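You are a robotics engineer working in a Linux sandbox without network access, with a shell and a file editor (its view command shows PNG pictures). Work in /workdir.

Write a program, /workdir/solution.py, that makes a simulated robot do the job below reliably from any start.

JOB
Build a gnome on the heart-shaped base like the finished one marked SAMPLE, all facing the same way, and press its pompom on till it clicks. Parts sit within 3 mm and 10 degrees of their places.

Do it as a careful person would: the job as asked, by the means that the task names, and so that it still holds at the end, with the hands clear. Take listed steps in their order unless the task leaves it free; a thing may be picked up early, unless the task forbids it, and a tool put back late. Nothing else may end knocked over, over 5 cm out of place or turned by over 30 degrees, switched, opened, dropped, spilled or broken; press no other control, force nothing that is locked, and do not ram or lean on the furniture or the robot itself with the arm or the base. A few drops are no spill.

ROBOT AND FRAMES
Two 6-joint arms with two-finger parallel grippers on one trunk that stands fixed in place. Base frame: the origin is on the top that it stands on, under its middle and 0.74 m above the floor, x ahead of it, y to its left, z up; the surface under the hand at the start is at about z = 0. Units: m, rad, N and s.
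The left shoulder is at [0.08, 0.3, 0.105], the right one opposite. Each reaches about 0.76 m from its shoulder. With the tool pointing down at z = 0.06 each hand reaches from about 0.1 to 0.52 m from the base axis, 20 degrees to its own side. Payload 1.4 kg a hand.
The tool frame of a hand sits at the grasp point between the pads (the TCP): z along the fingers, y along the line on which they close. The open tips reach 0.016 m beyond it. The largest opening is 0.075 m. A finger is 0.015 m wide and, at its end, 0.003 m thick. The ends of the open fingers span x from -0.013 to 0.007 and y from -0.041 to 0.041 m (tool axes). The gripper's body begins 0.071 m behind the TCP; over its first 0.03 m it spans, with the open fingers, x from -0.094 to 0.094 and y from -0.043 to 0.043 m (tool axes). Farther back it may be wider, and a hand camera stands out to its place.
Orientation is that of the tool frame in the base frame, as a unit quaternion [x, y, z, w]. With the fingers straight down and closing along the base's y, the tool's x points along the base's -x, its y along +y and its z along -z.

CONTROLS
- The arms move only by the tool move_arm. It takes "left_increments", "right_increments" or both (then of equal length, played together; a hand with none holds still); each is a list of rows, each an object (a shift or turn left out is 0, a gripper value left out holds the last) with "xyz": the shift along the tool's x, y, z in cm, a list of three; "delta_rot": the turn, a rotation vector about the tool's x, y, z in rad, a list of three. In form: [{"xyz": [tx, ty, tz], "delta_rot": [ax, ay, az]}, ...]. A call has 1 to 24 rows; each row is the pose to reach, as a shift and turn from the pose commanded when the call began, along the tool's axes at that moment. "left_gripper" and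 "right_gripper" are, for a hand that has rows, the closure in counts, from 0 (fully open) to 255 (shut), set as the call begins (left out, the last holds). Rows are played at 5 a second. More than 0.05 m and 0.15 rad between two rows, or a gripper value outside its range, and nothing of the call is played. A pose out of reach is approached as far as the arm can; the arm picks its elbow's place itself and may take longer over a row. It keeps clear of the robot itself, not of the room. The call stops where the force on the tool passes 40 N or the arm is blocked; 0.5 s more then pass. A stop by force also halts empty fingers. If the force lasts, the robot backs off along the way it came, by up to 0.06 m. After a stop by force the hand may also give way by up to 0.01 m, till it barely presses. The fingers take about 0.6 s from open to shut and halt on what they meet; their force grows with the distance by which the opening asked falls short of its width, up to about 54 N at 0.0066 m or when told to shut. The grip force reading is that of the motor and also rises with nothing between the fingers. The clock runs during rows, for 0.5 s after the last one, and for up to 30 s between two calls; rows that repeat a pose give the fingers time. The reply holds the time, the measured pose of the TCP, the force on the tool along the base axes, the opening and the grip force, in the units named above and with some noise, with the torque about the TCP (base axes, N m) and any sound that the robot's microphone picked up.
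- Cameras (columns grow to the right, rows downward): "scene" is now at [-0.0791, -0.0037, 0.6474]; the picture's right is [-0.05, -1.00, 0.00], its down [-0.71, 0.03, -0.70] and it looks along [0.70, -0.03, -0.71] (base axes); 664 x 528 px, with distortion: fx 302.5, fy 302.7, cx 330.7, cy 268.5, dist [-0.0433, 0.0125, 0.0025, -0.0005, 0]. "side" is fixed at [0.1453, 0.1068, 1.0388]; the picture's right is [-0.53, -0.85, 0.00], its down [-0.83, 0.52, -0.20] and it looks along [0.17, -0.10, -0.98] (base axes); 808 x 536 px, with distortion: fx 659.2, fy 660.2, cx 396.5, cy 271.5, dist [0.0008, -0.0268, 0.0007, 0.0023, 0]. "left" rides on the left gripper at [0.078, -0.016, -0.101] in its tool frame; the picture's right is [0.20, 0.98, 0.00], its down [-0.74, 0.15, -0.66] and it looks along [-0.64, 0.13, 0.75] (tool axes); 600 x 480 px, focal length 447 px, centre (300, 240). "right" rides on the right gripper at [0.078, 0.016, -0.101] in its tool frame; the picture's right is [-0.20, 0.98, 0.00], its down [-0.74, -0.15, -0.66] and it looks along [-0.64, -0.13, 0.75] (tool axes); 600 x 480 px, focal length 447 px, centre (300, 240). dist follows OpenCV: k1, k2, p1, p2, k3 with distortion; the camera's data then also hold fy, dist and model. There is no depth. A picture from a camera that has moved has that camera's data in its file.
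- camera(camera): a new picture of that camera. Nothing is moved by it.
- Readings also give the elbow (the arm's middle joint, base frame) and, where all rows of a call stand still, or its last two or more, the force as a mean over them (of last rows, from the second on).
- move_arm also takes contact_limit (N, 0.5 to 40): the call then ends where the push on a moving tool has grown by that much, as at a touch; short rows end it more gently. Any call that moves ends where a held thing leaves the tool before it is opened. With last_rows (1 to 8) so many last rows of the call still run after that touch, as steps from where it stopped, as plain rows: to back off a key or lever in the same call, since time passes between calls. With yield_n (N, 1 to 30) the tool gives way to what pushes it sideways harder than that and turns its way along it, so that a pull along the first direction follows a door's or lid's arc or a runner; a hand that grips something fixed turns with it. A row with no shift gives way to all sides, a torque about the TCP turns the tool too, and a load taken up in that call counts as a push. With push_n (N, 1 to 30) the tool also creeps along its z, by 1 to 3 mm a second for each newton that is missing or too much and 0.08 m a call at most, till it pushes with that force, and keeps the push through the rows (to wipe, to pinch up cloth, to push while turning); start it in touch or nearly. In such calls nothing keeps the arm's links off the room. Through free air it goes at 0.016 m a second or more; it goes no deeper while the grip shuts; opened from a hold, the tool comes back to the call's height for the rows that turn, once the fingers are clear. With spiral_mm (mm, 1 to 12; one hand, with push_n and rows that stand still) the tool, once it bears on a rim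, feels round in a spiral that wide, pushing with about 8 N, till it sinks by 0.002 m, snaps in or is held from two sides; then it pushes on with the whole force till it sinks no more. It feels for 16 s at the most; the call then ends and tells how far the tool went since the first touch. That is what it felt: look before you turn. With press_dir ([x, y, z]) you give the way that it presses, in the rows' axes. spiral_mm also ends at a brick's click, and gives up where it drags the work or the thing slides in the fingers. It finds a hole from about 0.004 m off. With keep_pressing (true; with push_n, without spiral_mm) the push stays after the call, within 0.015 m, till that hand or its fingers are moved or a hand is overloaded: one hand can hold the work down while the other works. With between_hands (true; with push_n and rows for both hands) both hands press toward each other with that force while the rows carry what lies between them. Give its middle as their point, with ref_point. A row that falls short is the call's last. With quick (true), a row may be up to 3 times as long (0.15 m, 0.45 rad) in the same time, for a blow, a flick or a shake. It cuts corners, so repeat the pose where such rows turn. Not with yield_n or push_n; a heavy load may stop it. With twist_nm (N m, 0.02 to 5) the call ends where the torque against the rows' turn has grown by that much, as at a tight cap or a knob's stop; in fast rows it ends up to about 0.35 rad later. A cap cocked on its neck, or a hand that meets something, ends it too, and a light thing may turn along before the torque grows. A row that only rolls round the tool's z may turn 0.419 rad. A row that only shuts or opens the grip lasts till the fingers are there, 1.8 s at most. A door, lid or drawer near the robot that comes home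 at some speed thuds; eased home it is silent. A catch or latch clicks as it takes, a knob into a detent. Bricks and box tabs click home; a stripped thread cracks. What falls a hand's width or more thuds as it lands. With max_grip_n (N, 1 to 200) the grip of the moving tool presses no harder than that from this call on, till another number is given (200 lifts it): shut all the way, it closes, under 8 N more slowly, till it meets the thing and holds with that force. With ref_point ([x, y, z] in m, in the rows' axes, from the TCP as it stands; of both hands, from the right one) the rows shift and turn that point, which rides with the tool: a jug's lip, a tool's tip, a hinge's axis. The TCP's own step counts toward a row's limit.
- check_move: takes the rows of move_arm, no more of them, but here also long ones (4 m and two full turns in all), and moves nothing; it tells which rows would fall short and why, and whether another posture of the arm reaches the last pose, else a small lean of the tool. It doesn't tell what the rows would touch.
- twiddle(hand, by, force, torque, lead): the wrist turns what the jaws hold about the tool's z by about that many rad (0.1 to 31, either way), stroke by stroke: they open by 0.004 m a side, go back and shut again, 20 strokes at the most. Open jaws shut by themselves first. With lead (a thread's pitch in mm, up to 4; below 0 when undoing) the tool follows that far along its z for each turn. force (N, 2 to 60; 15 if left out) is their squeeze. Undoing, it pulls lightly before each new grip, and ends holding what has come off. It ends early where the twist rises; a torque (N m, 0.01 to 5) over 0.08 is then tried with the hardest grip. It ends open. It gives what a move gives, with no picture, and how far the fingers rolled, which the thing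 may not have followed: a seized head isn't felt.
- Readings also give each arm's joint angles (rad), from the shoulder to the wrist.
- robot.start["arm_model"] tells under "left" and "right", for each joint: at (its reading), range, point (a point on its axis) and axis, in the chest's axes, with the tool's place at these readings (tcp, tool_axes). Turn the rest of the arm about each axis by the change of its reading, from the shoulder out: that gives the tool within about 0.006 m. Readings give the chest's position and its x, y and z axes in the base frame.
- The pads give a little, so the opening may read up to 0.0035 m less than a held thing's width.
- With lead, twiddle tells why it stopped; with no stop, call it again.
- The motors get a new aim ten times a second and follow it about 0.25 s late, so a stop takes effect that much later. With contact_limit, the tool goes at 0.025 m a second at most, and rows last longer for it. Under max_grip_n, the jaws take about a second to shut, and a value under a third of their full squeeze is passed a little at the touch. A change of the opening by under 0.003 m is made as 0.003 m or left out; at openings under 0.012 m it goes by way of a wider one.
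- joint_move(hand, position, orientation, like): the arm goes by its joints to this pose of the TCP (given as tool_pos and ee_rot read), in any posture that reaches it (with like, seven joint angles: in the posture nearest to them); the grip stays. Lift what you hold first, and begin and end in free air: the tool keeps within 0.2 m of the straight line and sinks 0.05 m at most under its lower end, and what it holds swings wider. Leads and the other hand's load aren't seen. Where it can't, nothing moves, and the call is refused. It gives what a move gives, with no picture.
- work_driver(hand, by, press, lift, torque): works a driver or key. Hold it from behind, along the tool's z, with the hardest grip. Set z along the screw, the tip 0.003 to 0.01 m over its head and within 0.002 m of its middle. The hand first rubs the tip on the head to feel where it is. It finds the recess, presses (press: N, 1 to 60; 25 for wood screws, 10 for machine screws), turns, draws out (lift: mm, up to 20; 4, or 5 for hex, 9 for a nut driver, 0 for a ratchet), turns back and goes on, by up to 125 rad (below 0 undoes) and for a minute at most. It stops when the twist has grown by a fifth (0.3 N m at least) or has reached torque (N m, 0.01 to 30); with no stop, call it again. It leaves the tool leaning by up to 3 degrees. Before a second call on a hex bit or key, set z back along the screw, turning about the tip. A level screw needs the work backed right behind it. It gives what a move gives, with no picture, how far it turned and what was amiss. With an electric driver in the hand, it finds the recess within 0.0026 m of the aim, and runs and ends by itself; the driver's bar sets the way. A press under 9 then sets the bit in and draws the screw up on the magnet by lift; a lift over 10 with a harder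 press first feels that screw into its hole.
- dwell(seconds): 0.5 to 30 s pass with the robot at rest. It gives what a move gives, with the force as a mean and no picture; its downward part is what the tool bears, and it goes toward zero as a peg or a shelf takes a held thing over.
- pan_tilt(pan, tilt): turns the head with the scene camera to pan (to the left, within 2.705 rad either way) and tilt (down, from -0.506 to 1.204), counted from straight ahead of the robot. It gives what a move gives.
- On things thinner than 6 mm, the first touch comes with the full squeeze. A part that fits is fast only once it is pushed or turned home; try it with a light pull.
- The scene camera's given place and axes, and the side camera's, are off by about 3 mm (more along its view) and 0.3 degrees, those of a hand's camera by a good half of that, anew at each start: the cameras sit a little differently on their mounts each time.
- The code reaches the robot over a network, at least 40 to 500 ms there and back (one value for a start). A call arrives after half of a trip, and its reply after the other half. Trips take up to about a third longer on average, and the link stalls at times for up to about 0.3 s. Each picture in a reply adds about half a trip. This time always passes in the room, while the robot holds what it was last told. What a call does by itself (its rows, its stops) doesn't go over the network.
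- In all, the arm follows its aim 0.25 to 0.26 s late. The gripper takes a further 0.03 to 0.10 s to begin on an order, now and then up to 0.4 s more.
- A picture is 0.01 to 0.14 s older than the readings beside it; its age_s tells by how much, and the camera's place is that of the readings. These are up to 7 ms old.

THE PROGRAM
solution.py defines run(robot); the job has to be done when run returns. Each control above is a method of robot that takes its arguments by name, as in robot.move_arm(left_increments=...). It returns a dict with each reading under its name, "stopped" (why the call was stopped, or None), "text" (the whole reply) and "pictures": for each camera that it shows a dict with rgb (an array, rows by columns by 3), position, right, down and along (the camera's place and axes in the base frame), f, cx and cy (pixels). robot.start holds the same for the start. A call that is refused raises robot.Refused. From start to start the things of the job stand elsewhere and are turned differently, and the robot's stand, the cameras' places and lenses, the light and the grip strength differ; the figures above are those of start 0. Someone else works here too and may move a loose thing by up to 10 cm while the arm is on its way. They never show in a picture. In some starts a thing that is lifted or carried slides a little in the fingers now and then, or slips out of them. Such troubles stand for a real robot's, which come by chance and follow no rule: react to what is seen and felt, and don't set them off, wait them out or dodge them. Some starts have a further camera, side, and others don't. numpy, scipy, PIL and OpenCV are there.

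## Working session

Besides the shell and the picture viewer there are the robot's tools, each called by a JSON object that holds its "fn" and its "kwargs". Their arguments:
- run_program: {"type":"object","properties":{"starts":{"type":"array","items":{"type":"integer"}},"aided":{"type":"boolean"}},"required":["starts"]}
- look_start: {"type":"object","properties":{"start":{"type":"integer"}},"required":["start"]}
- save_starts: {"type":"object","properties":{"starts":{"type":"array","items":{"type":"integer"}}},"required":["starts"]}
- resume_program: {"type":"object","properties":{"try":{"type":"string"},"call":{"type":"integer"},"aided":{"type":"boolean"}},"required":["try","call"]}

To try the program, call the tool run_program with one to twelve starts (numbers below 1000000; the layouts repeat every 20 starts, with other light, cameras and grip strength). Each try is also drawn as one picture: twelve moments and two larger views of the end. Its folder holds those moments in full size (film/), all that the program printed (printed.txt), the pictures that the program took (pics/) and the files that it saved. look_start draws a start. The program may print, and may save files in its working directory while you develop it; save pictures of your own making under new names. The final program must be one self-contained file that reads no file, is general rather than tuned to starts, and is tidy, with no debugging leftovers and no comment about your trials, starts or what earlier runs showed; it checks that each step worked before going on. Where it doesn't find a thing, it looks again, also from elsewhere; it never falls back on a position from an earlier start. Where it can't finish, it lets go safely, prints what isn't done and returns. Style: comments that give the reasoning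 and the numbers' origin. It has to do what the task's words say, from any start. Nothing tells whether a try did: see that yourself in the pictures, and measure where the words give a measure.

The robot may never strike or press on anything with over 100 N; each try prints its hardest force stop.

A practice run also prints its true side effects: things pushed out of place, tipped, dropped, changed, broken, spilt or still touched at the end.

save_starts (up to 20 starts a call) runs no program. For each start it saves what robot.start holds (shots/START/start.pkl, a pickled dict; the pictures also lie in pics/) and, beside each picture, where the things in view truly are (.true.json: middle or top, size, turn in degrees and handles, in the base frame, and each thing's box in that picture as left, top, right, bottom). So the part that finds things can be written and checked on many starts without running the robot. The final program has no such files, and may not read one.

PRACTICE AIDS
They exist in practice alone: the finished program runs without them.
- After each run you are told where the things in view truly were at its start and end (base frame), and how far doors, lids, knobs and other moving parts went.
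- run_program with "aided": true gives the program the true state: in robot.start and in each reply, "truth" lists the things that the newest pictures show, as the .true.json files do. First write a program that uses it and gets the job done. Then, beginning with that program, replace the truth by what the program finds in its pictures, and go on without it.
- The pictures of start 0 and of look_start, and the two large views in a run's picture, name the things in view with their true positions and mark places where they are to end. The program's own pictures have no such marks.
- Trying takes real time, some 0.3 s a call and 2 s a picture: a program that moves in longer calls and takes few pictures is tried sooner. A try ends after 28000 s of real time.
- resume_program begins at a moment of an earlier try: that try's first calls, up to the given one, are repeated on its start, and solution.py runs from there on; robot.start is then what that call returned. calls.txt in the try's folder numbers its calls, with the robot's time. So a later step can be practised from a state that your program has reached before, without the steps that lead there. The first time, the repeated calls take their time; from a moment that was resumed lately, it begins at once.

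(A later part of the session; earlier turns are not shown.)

```bash
cd /workdir && ls -la src dev bak && wc -l src/*
```

```text
bak:
total 16
drwxr-xr-x  4 agent agent 4096 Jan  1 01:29 .
drwxr-xr-x 10 agent agent 4096 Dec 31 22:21 ..
drwxr-xr-x  2 agent agent 4096 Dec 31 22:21 src028
drwxr-xr-x  2 agent agent 4096 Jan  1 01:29 src035

dev:
total 4492
drwxr-xr-x  2 agent agent    4096 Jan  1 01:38 .
drwxr-xr-x 10 agent agent    4096 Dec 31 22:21 ..
-rw-r--r--  1 agent agent     348 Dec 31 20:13 a1.py
-rw-r--r--  1 agent agent     506 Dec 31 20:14 a2.py
-rw-r--r--  1 agent agent     862 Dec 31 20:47 a3.py
-rw-r--r--  1 agent agent     146 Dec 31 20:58 a4.py
-rw-r--r--  1 agent agent    1014 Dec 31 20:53 a5.py
-rw-r--r--  1 agent agent    1264 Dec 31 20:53 a6.py
-rw-r--r--  1 agent agent     846 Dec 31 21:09 a7.py
-rw-r--r--  1 agent agent   11112 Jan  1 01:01 bd.pkl
-rw-r--r--  1 agent agent    1077 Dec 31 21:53 c1.py
-rw-r--r--  1 agent agent     814 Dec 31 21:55 c2.py
-rw-r--r--  1 agent agent     528 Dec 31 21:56 c3.py
-rw-r--r--  1 agent agent     685 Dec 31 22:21 c4.py
-rw-r--r--  1 agent agent     892 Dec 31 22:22 c5.py
-rw-r--r--  1 agent agent    1342 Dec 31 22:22 c6.py
-rw-r--r--  1 agent agent    1838 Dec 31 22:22 c7.py
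-rw-r--r--  1 agent agent     857 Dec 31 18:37 cal.pkl
-rw-r--r--  1 agent agent  334186 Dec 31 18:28 cams.pkl
-rw-r--r--  1 agent agent     790 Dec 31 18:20 crop.py
-rw-r--r--  1 agent agent     989 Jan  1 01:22 dr.py
-rw-r--r--  1 agent agent    1859 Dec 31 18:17 e1.py
-rw-r--r--  1 agent agent     646 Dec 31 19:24 e10.py
-rw-r--r--  1 agent agent     609 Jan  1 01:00 e11.py
-rw-r--r--  1 agent agent    1782 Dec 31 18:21 e2.py
-rw-r--r--  1 agent agent     994 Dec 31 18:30 e3.py
-rw-r--r--  1 agent agent    1263 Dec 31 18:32 e4.py
-rw-r--r--  1 agent agent    1283 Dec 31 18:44 e5.py
-rw-r--r--  1 agent agent     564 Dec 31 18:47 e6.py
-rw-r--r--  1 agent agent    1574 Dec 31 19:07 e7.py
-rw-r--r--  1 agent agent    1823 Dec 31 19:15 e8.py
-rw-r--r--  1 agent agent    1419 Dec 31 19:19 e9.py
-rw-r--r--  1 agent agent    1002 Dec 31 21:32 first.py
-rw-r--r--  1 agent agent    2178 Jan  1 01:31 ho0.pkl
-rw-r--r--  1 agent agent    2177 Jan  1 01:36 ho1.pkl
-rw-r--r--  1 agent agent    2177 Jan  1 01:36 ho2.pkl
-rw-r--r--  1 agent agent    6556 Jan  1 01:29 hook.py
-rw-r--r--  1 agent agent     972 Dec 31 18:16 kin0.py
-rw-r--r--  1 agent agent 3833655 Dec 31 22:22 lag.pkl
-rw-r--r--  1 agent agent    1041 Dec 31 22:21 lagdata.py
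-rwxr-xr-x  1 agent agent     361 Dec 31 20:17 lg.sh
-rw-r--r--  1 agent agent    3535 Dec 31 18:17 lib0.py
-rw-r--r--  1 agent agent     552 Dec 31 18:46 m1.py
-rw-r--r--  1 agent agent     264 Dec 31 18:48 m2.py
-rw-r--r--  1 agent agent     472 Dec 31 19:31 mk.py
-rw-r--r--  1 agent agent     432 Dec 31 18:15 mont.py
-rw-r--r--  1 agent agent    1203 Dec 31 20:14 mv.py
-rw-r--r--  1 agent agent     378 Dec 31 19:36 off.py
-rw-r--r--  1 agent agent    1505 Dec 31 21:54 ov.py
-rw-r--r--  1 agent agent     289 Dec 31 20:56 p.py
-rw-r--r--  1 agent agent    1102 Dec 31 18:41 par_left.pkl
-rw-r--r--  1 agent agent     769 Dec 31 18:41 par_right.pkl
-rw-r--r--  1 agent agent    1332 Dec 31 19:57 r1.py
-rw-r--r--  1 agent agent     404 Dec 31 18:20 reach.py
-rw-r--r--  1 agent agent    1145 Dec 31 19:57 refit.py
-rw-r--r--  1 agent agent    1378 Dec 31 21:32 rp.py
-rw-r--r--  1 agent agent     627 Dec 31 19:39 s_a.py
-rw-r--r--  1 agent agent    2644 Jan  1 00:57 s_drop.py
-rw-r--r--  1 agent agent     106 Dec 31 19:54 s_on.py
-rw-r--r--  1 agent agent    3296 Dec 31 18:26 shape.py
-rw-r--r--  1 agent agent    4269 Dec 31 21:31 shape2.py
-rw-r--r--  1 agent agent     668 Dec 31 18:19 sheet.py
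-rw-r--r--  1 agent agent     913 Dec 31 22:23 slides.py
-rw-r--r--  1 agent agent     874 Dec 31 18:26 t1.py
-rw-r--r--  1 agent agent    1393 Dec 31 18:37 t10.py
-rw-r--r--  1 agent agent    2514 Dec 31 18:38 t11.py
-rw-r--r--  1 agent agent    2934 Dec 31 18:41 t12.py
-rw-r--r--  1 agent agent    2263 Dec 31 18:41 t13.py
-rw-r--r--  1 agent agent     563 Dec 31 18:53 t14.py
-rw-r--r--  1 agent agent    2260 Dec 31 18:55 t15.py
-rw-r--r--  1 agent agent    1295 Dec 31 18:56 t16.py
-rw-r--r--  1 agent agent    1429 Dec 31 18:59 t17.py
-rw-r--r--  1 agent agent    1826 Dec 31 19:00 t18.py
-rw-r--r--  1 agent agent    1228 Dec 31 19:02 t19.py
-rw-r--r--  1 agent agent    1475 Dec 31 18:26 t2.py
-rw-r--r--  1 agent agent     885 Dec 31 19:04 t20.py
-rw-r--r--  1 agent agent     431 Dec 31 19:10 t21.py
-rw-r--r--  1 agent agent    1032 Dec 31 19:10 t22.py
-rw-r--r--  1 agent agent     359 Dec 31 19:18 t23.py
-rw-r--r--  1 agent agent     618 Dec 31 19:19 t24.py
-rw-r--r--  1 agent agent    1670 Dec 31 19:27 t25.py
-rw-r--r--  1 agent agent     542 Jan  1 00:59 t26.py
-rw-r--r--  1 agent agent     641 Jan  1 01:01 t27.py
-rw-r--r--  1 agent agent     545 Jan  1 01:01 t28.py
-rw-r--r--  1 agent agent     331 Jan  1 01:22 t29.py
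-rw-r--r--  1 agent agent    1308 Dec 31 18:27 t3.py
-rw-r--r--  1 agent agent     729 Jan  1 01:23 t30.py
-rw-r--r--  1 agent agent    1968 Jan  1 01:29 t31.py
-rw-r--r--  1 agent agent     401 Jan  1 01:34 t32.py
-rw-r--r--  1 agent agent     728 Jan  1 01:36 t33.py
-rw-r--r--  1 agent agent     432 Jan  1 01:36 t34.py
-rw-r--r--  1 agent agent     423 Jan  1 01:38 t35.py
-rw-r--r--  1 agent agent    1666 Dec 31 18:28 t4.py
-rw-r--r--  1 agent agent     571 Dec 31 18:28 t5.py
-rw-r--r--  1 agent agent    2189 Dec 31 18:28 t6.py
-rw-r--r--  1 agent agent     648 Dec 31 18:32 t7.py
-rw-r--r--  1 agent agent     736 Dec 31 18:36 t8.py
-rw-r--r--  1 agent agent     941 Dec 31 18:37 t9.py
-rw-r--r--  1 agent agent     552 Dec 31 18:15 tab.py
-rw-r--r--  1 agent agent    7965 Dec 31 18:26 vis0.py
-rw-r--r--  1 agent agent     950 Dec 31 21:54 walls.py
-rw-r--r--  1 agent agent    1817 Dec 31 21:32 wide.py

src:
total 144
drwxr-xr-x  2 agent agent  4096 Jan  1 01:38 .
drwxr-xr-x 10 agent agent  4096 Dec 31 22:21 ..
-rw-r--r--  1 agent agent  3413 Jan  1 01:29 10_geometry.py
-rw-r--r--  1 agent agent  3671 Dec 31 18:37 20_kinematics.py
-rw-r--r--  1 agent agent  4330 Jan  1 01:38 30_solids.py
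-rw-r--r--  1 agent agent  6184 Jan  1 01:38 40_models.py
-rw-r--r--  1 agent agent 12447 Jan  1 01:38 50_edges.py
-rw-r--r--  1 agent agent 15440 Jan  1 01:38 55_belief.py
-rw-r--r--  1 agent agent 10122 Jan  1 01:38 60_search.py
-rw-r--r--  1 agent agent  5077 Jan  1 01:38 65_fallen.py
-rw-r--r--  1 agent agent  6833 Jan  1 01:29 70_room.py
-rw-r--r--  1 agent agent  9860 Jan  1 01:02 75_arms.py
-rw-r--r--  1 agent agent 11324 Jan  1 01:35 80_plans.py
-rw-r--r--  1 agent agent  7953 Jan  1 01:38 82_regrip.py
-rw-r--r--  1 agent agent 17006 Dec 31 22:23 85_builder.py
   136 src/10_geometry.py
    86 src/20_kinematics.py
   108 src/30_solids.py
   111 src/40_models.py
   217 src/50_edges.py
   297 src/55_belief.py
   167 src/60_search.py
    99 src/65_fallen.py
   128 src/70_room.py
   188 src/75_arms.py
   216 src/80_plans.py
   151 src/82_regrip.py
   347 src/85_builder.py
  2251 total
```

```bash
cd /workdir && cat src/85_builder.py
```

```text
# ---------------------------------------------------------------- the job

# How far a thing may be off without notice: sliding in the fingers, standing free, or seated.
SLIDE = sigmas(3, 5)
NUDGE = sigmas((4, 4, 0.1), (0.05, 0.05, 4))
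RATTLE = sigmas((0.4, 0.4, 4), (1, 1, 2))
GRIP_FORCE = 40
# Pan and tilt of the head. The first view holds the whole table; the others are for looking again.
HEAD_VIEWS = ((-0.08, 0.9), (-0.5, 0.95), (0.35, 0.95), (0, 1.15), (-0.1, 0.7))


class Builder:
    def __init__(self, robot):
        self.robot, self.belief = robot, Belief(robot.start)
        self.arms = Arms(robot, self.belief)
        self.lens = {hand: Picture(robot.start["pictures"][hand]) for hand in SIDE}
        self.head_view, self.seated, self.acquainted, self.plan = None, [], False, None
        self.lost = {"nose"}

    # ------------------------------------------------------------ looking

    def picture(self, camera):
        return Picture(self.robot.camera(camera=camera)["pictures"][camera])

    def leeway(self, name):
        return SLIDE if self.belief.parent[name] in SIDE else RATTLE if name in self.seated else NUDGE

    def look(self, hand, *wanted):
        """Learn from a hand's camera. Gives the things that it shows where they are now believed."""
        belief, camera = self.belief, hand + " camera"
        picture = self.picture(hand)
        if not belief.family(hand)[1:]:
            belief.see(picture, camera, hand + " fingers")
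        return belief.see_all(picture, camera, {name: self.leeway(name) for name in belief.things()}, wanted)

    def expect(self, hand, *names):
        missing = set(names) - self.look(hand, *names)
        self.lost |= missing
        if missing:
            raise Trouble(f"the {hand} camera doesn't show the {' and the '.join(names)}")

    def watch(self, hand, names, focus, beside=None, others=(), near=None):
        """Bring a hand's camera to a view of some things, if possible one close to the posture `near`."""
        belief = self.belief
        near, room = belief.q[hand] if near is None else near, Room(belief, hand)
        views = viewpoints(belief, self.lens[hand], hand, names, focus, beside, others)
        for _, q in sorted(views, key=lambda view: 3 * room.sweep(view[1], near) - view[0])[:6]:
            if self.arms.travel(hand, q, FULL_OPENING):
                return
        raise Trouble(f"the {hand} camera can't be brought to the {names[0]}")

    def locate(self, picture, name):
        """Find a thing in the head's picture: where it was, or else anywhere."""
        belief = self.belief
        if name in STOCK and name not in belief.local and STOCK[name][0] in belief.local:
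            belief.place(name, STOCK[name][0], offset(STOCK[name][1]), sigmas((1, 1, 0.2), (0.1, 0.1, 1)))
        search = Search(belief, picture, "scene camera", name)
        if name in belief.local:
            if name not in SEAT and belief.see(picture, "scene camera", name, NUDGE):
                return True
            if name in SEAT and name not in self.lost:
                return True
        T = search.best()
        if T is None or name == "nose" and search.places()[0][0] < 0.55:
            return name == "nose"
        if name == "nose" and norm(twist_to(T, belief.pose("beard board") @ offset(STOCK[name][1]))[:2]) < 0.015:
            self.lost.discard(name)
            return True
        if name in ROUND:
            T = standing(*T[:3, 3], yaw_of(belief.pose(STOCK[name][0])))
        self.lost.discard(name)
        belief.sight(name, "scene camera", T, sigmas((3, 3, 0.2), (0.05, 0.05, 4)))
        belief.see(picture, "scene camera", name)
        return True

    def survey(self):
        """Look the table over from the head, with the arms out of the way."""
        belief = self.belief
        for hand in SIDE:
            self.go(hand, parked(hand))
        missing = [name for name in ("beard board", "hat board", "base", "sample", *SEAT)
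                   if name not in self.seated and not (name in belief.local and belief.root(name))]
        for view in HEAD_VIEWS:
            if view != self.head_view:
                self.robot.pan_tilt(pan=view[0], tilt=view[1])
            picture = self.picture("scene")
            if view != self.head_view:
                belief.place("scene camera", None, picture.told, sigmas(4, 0.35))
            self.head_view = view
            missing = [name for name in missing if not self.locate(picture, name)]
            if not self.acquainted and view == HEAD_VIEWS[0] and "beard board" not in missing:
                belief.wall = find_wall(belief, picture)
            if not missing:
                return
        raise Trouble(f"the {' and the '.join(missing)} can't be found")

    # ------------------------------------------------------------ handling

    def go(self, hand, q, opening=None, then=()):
        """Travel to a posture. The other arm is parked if it is in the way of that or of the postures `then`."""
        belief, other = self.belief, OTHER[hand]
        crowded = any(Room(belief, other, other_q=later).clearance([belief.q[other]])[0] < 0.015 for later in (q, *then))
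        if crowded or not self.arms.travel(hand, q, opening):
            self.arms.travel(other, parked(other))
            if not self.arms.travel(hand, q, opening):
                raise Trouble(f"the {hand} arm has no clear way")

    def take(self, name, plan):
        """Close a hand on a thing, looking again at each step down."""
        belief, arms, hand = self.belief, self.arms, plan.hand

        def tool(height):
            return shifted(belief.pose(name) @ plan.grip, height * UP)

        above = belief.joints_for(hand, tool(LIFT))
        if Room(belief, OTHER[hand], other_q=above).clearance([belief.q[OTHER[hand]]])[0] < 0.06:
            self.go(OTHER[hand], parked(OTHER[hand]))
        self.watch(hand, [name], put(belief.pose(name), MODELS[name][0].middle), near=above)
        self.expect(hand, name)
        self.go(hand, belief.joints_for(hand, tool(LIFT)), plan.opening, [belief.joints_for(hand, tool(0))])
        for height in (HEADROOM, 0.005):
            self.expect(hand, name)
            arms.glide(hand, tool(height))
        self.expect(hand, name)
        play = 0.6 if name in BALL_HEIGHT else 1.2
        arms.settle(hand, hand, tool(0), np.diag(1 / sigmas(play, 1.5)))
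        width = arms.shut(hand, GRIP_FORCE)
        if not -0.004 < width - HANDLING[name].width < 0.002:
            raise Trouble(f"the {hand} hand closed on {width / MM:.0f} mm, not on the {name}")
        belief.hang(name, hand)
        belief.loosen(name, sigmas((0.4, 0.8, 0.4), 1))

    def release(self, name, hand, parent):
        belief = self.belief
        belief.hang(name, parent)
        self.arms.open(hand, opening_for(name))
        self.arms.rise(hand, 0.03)

    def turn_base(self, yaw):
        """Turn the base by its post, sliding it on the table."""
        belief, arms = self.belief, self.arms
        for _ in range(5):
            turn = wrap(yaw - yaw_of(belief.pose("base")))
            if abs(turn) < 3 * DEG:
                return
            plan, shift = self.plan_base(turn)
            self.take("base", plan)
            hand, start, grip = plan.hand, belief.pose("base"), inv(belief.local["base"])
            # Drawn up by 6 mm, the soft arm takes most of the base's weight, so that it slides and doesn't tip.
            poses = sweep_of(shifted(start, 0.006 * UP), shift, plan.turn, 3 + int(abs(plan.turn) / 0.08))
            arms.follow(hand, [T @ grip for T in [poses[0], *poses]], free=False)
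            self.look(hand, "base")
            level_pose = standing(*belief.pose("base")[:2, 3], -MM, yaw_of(start) + plan.turn)
            arms.glide(hand, level_pose @ inv(belief.local["base"]), 0.003, free=False)
            self.release("base", hand, None)
            belief.stand("base", 0, sigmas((1.5, 1.5, 0.2), (0.05, 0.05, 1)))
            self.expect(hand, "base")

    def plan_base(self, turn):
        """A grip and a shift for the whole turn, or else for as much of it as can be made."""
        belief = self.belief
        start = belief.pose("base")
        for share in (1, 0.6, 0.35):
            for shift in np.vstack([[0, 0], circle(0.012, corners=8), circle(0.025, corners=8)]):
                if plate_clearance(belief, sweep_of(start, shift, share * turn, 12)[3:]) > 0.012:
                    plan = plan_turn(belief, shift, share * turn)
                    if plan:
                        return plan, shift
                    break
        raise Trouble("there is no room to turn the base")

    def arrange(self, name):
        """Turn the base if a part can't be set well as it stands. Before the hat covers the post,
        the base is turned to face as the sample does."""
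        belief = self.belief
        T, final = belief.pose("base"), yaw_of(belief.pose("sample"))
        facing = abs(wrap(yaw_of(T) - final)) < 5 * DEG
        # A turn now costs 0.8, and so does one that remains to be made.
        options = [(0.8 * (not facing), yaw_of(T))] * int(facing or name not in ("hat", "pompom"))
        options += [(0.8, final)] * (not facing)
        if name not in ("hat", "pompom"):
            options += [(1.6 + abs(more) / 200, final + more * DEG) for more in (-25, 25, -50, 50, -75, 75)]
        best = np.inf, final
        for cost, yaw in sorted(options):
            if cost < best[0] and len(options) > 1:
                plan = plan_for(belief.supposing({"base": standing(*T[:3, 3], yaw)}), name)
                best = min(best, (cost + (plan.cost if plan else np.inf), yaw))
        if "hat" not in self.seated and (len(options) > 1 or not facing):
            self.turn_base(best[1])

    def pick(self, name):
        plan = plan_for(self.belief, name)
        if plan is None:
            raise Trouble(f"no grip reaches the {name} and its place")
        self.take(name, plan)
        self.arms.rise(plan.hand, LIFT)
        self.expect(plan.hand, name)
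        return plan

    def inspect(self, name, hand):
        """Look with both hands' cameras at a part and the thing that takes it."""
        wanted = {name, SEAT[name][0]}
        missing = wanted - self.look(hand, *wanted) - self.look(OTHER[hand], *wanted)
        if missing:
            raise Trouble(f"neither hand's camera shows the {' and the '.join(missing)}")

    def enter(self, name, hand, place):
        """Bring a part's hole over its post, or its peg over its hole, and feel whether it goes in.

        The stroke is made by the shoulder alone: that is nearly upright, and the only line that the arm keeps exactly.
        """
        belief, arms = self.belief, self.arms
        _, entry, play, _ = HANDLING[name]

        def sunk():
            return twist_to(place(entry), belief.pose(name))[2]

        # After a failure it is tried round about, in case the pictures mislead a little.
        for aside in np.vstack([[0, 0], [0, 0], circle(0.6, corners=6)[[0, 3, 1, 4, 2, 5]], circle(1.2, corners=6)]):
            for again in range(5):
                stroke = belief.joint_effects(hand, name)[:, 1]
                gauge = np.diag(1 / np.r_[0.5 * np.array(play), sigmas(2, 1.3)[2:]]) @ both(place(0)[:3, :3].T)
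                gauge[:2, 2] -= gauge[:2, :2] @ stroke[:2] / stroke[2]
                hover = nudged(place(entry) @ pose(p=[*(aside * play), 0]), stroke / stroke[2] * 0.004)
                if again and abs(gauge @ twist_to(hover, belief.pose(name))).max() < 1.3:
                    break
                arms.settle(hand, name, hover, gauge)
                self.inspect(name, hand)
            if abs(gauge @ twist_to(hover, belief.pose(name))).max() > 6:
                raise Trouble(f"the {name} can't be brought over its place")
            start = belief.q[hand]
            # Where it lands on the rim instead, the millimetres too many press with some 0.6 N each.
            for depth in (0.0055, 0.009):
                if sunk() < 0.003:
                    arms.nudge(hand, (sunk() - depth) / stroke[2] * np.eye(6)[1], free=False)
            belief.loosen("base", sigmas((0.2, 0.2, 0), (0, 0, 0.2)))
            belief.loosen(name, sigmas(0.1, 0.2))
            self.inspect(name, hand)
            if sunk() > 0.002:
                return
            arms.nudge(hand, (start - belief.q[hand]) * np.eye(6)[1])
        raise Trouble(f"the {name} doesn't go in")

    def insert(self, name, plan):
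        """Set a held part in its place, while the other hand's camera watches from the side."""
        belief, arms = self.belief, self.arms
        hand, watcher, parent = plan.hand, OTHER[plan.hand], SEAT[name][0]
        entry = HANDLING[name].entry

        def place(height):
            return shifted(seat_of(belief, name, plan.turn), height * UP)

        def tool(height):
            return place(height) @ inv(belief.local[name])

        def miss(height):
            return twist_to(belief.pose(name), place(height))

        low = belief.joints_for(hand, tool(0))
        self.go(hand, belief.joints_for(hand, tool(entry + HEADROOM)), then=[low])
        hovering = belief.supposing(postures={hand: belief.joints_for(hand, tool(entry))})
        self.watch(watcher, [name, parent], place(entry)[:3, 3], hovering.pose(hand + " camera")[:3, 3], [low])
        self.inspect(name, hand)
        arms.glide(hand, tool(entry + 0.007), 0.006)
        self.inspect(name, hand)
        self.enter(name, hand, place)
        drop = lowest_release(Room(belief, hand, touching=[name], loaded=False), tool(0), entry) or 0
        while miss(drop)[2] > 0.002:
            before = miss(drop)[2]
            arms.glide(hand, tool(drop + max(0, before - 0.025)), 0.006, free=before > 0.025)
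            if before - miss(drop)[2] < min(0.5 * before, 0.008):
                break
        belief.loosen("base", sigmas((1, 1, 0), (0, 0, 1)))
        self.inspect(name, hand)
        if name == "pompom":
            self.press(hand)
        self.release(name, hand, parent)
        belief.place(name, parent, inv(belief.pose(parent)) @ place(0), sigmas((0.3, 0.3, 0.2), (0.3, 0.3, 2)))
        belief.loosen("base", sigmas((1, 1, 0), (0, 0, 1)))
        self.seated.append(name)
        self.inspect(name, hand)

    def press(self, hand):
        """Press the pompom on, harder step by step, till it clicks. Such a fit takes 5 to 25 N."""
        arms, start = self.arms, self.belief.q[hand]
        for force in range(4, 36, 3):
            arms.bear(hand, "pompom", start, force)
            if arms.reply.get("heard"):
                break
        clicked = arms.reply.get("heard")
        arms.bear(hand, "pompom", start, 0)
        if not clicked:
            raise Trouble("the pompom doesn't click")

    def held(self, hand):
        return next((name for name in self.belief.things() if self.belief.parent[name] == hand), None)

    def withdraw(self, hand):
        """After trouble: keep a part that is still held, let go of all else, and go straight up."""
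        belief, arms, name = self.belief, self.arms, self.held(hand)
        if name is None and norm(belief.q[hand] - parked(hand)) < 0.1:
            return
        if name in SEAT and abs(arms.shut(hand, GRIP_FORCE) - HANDLING[name].width) > 0.005:
            belief.hang(name, None)
            self.lost.add(name)
        elif name == "base":
            belief.hang(name, None)
            belief.stand(name, 0, NUDGE)
        if self.held(hand) is None and belief.opening[hand] < 0.07:
            arms.open(hand, min(FULL_OPENING, belief.opening[hand] + 0.02))
        T = belief.pose(hand)
        heights = [z for z in np.arange(0, 0.24 - T[2, 3], 0.01) if column(belief, hand, T, [z])]
        if heights:
            arms.rise(hand, heights[-1], 0.015)

    def work(self):
        belief = self.belief
        self.survey()
        if not self.acquainted:
            for hand, names in (("left", ["beard board", "body", "shoes"]), ("right", ["hat board", "hat", "pompom"]),
                                ("right", ["sample"])):
                self.watch(hand, names, belief.pose(names[0])[:3, 3] + 0.03 * UP)
                self.expect(hand, names[0])
            self.acquainted = True
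        self.finish()

    def finish(self):
        for name in SEAT:
            if name not in self.seated:
                if not self.belief.root(name):
                    self.arrange(name)
                    self.plan = self.pick(name)
                self.insert(name, self.plan)
        for hand in SIDE:
            self.go(hand, parked(hand))

    def build(self, first=None):
        for attempt in range(4):
            try:
                if attempt == 0 and first:
                    first()
                    return self.finish()
                for hand in SIDE:
                    self.withdraw(hand)
                return self.work()
            except Trouble as trouble:
                pass
```

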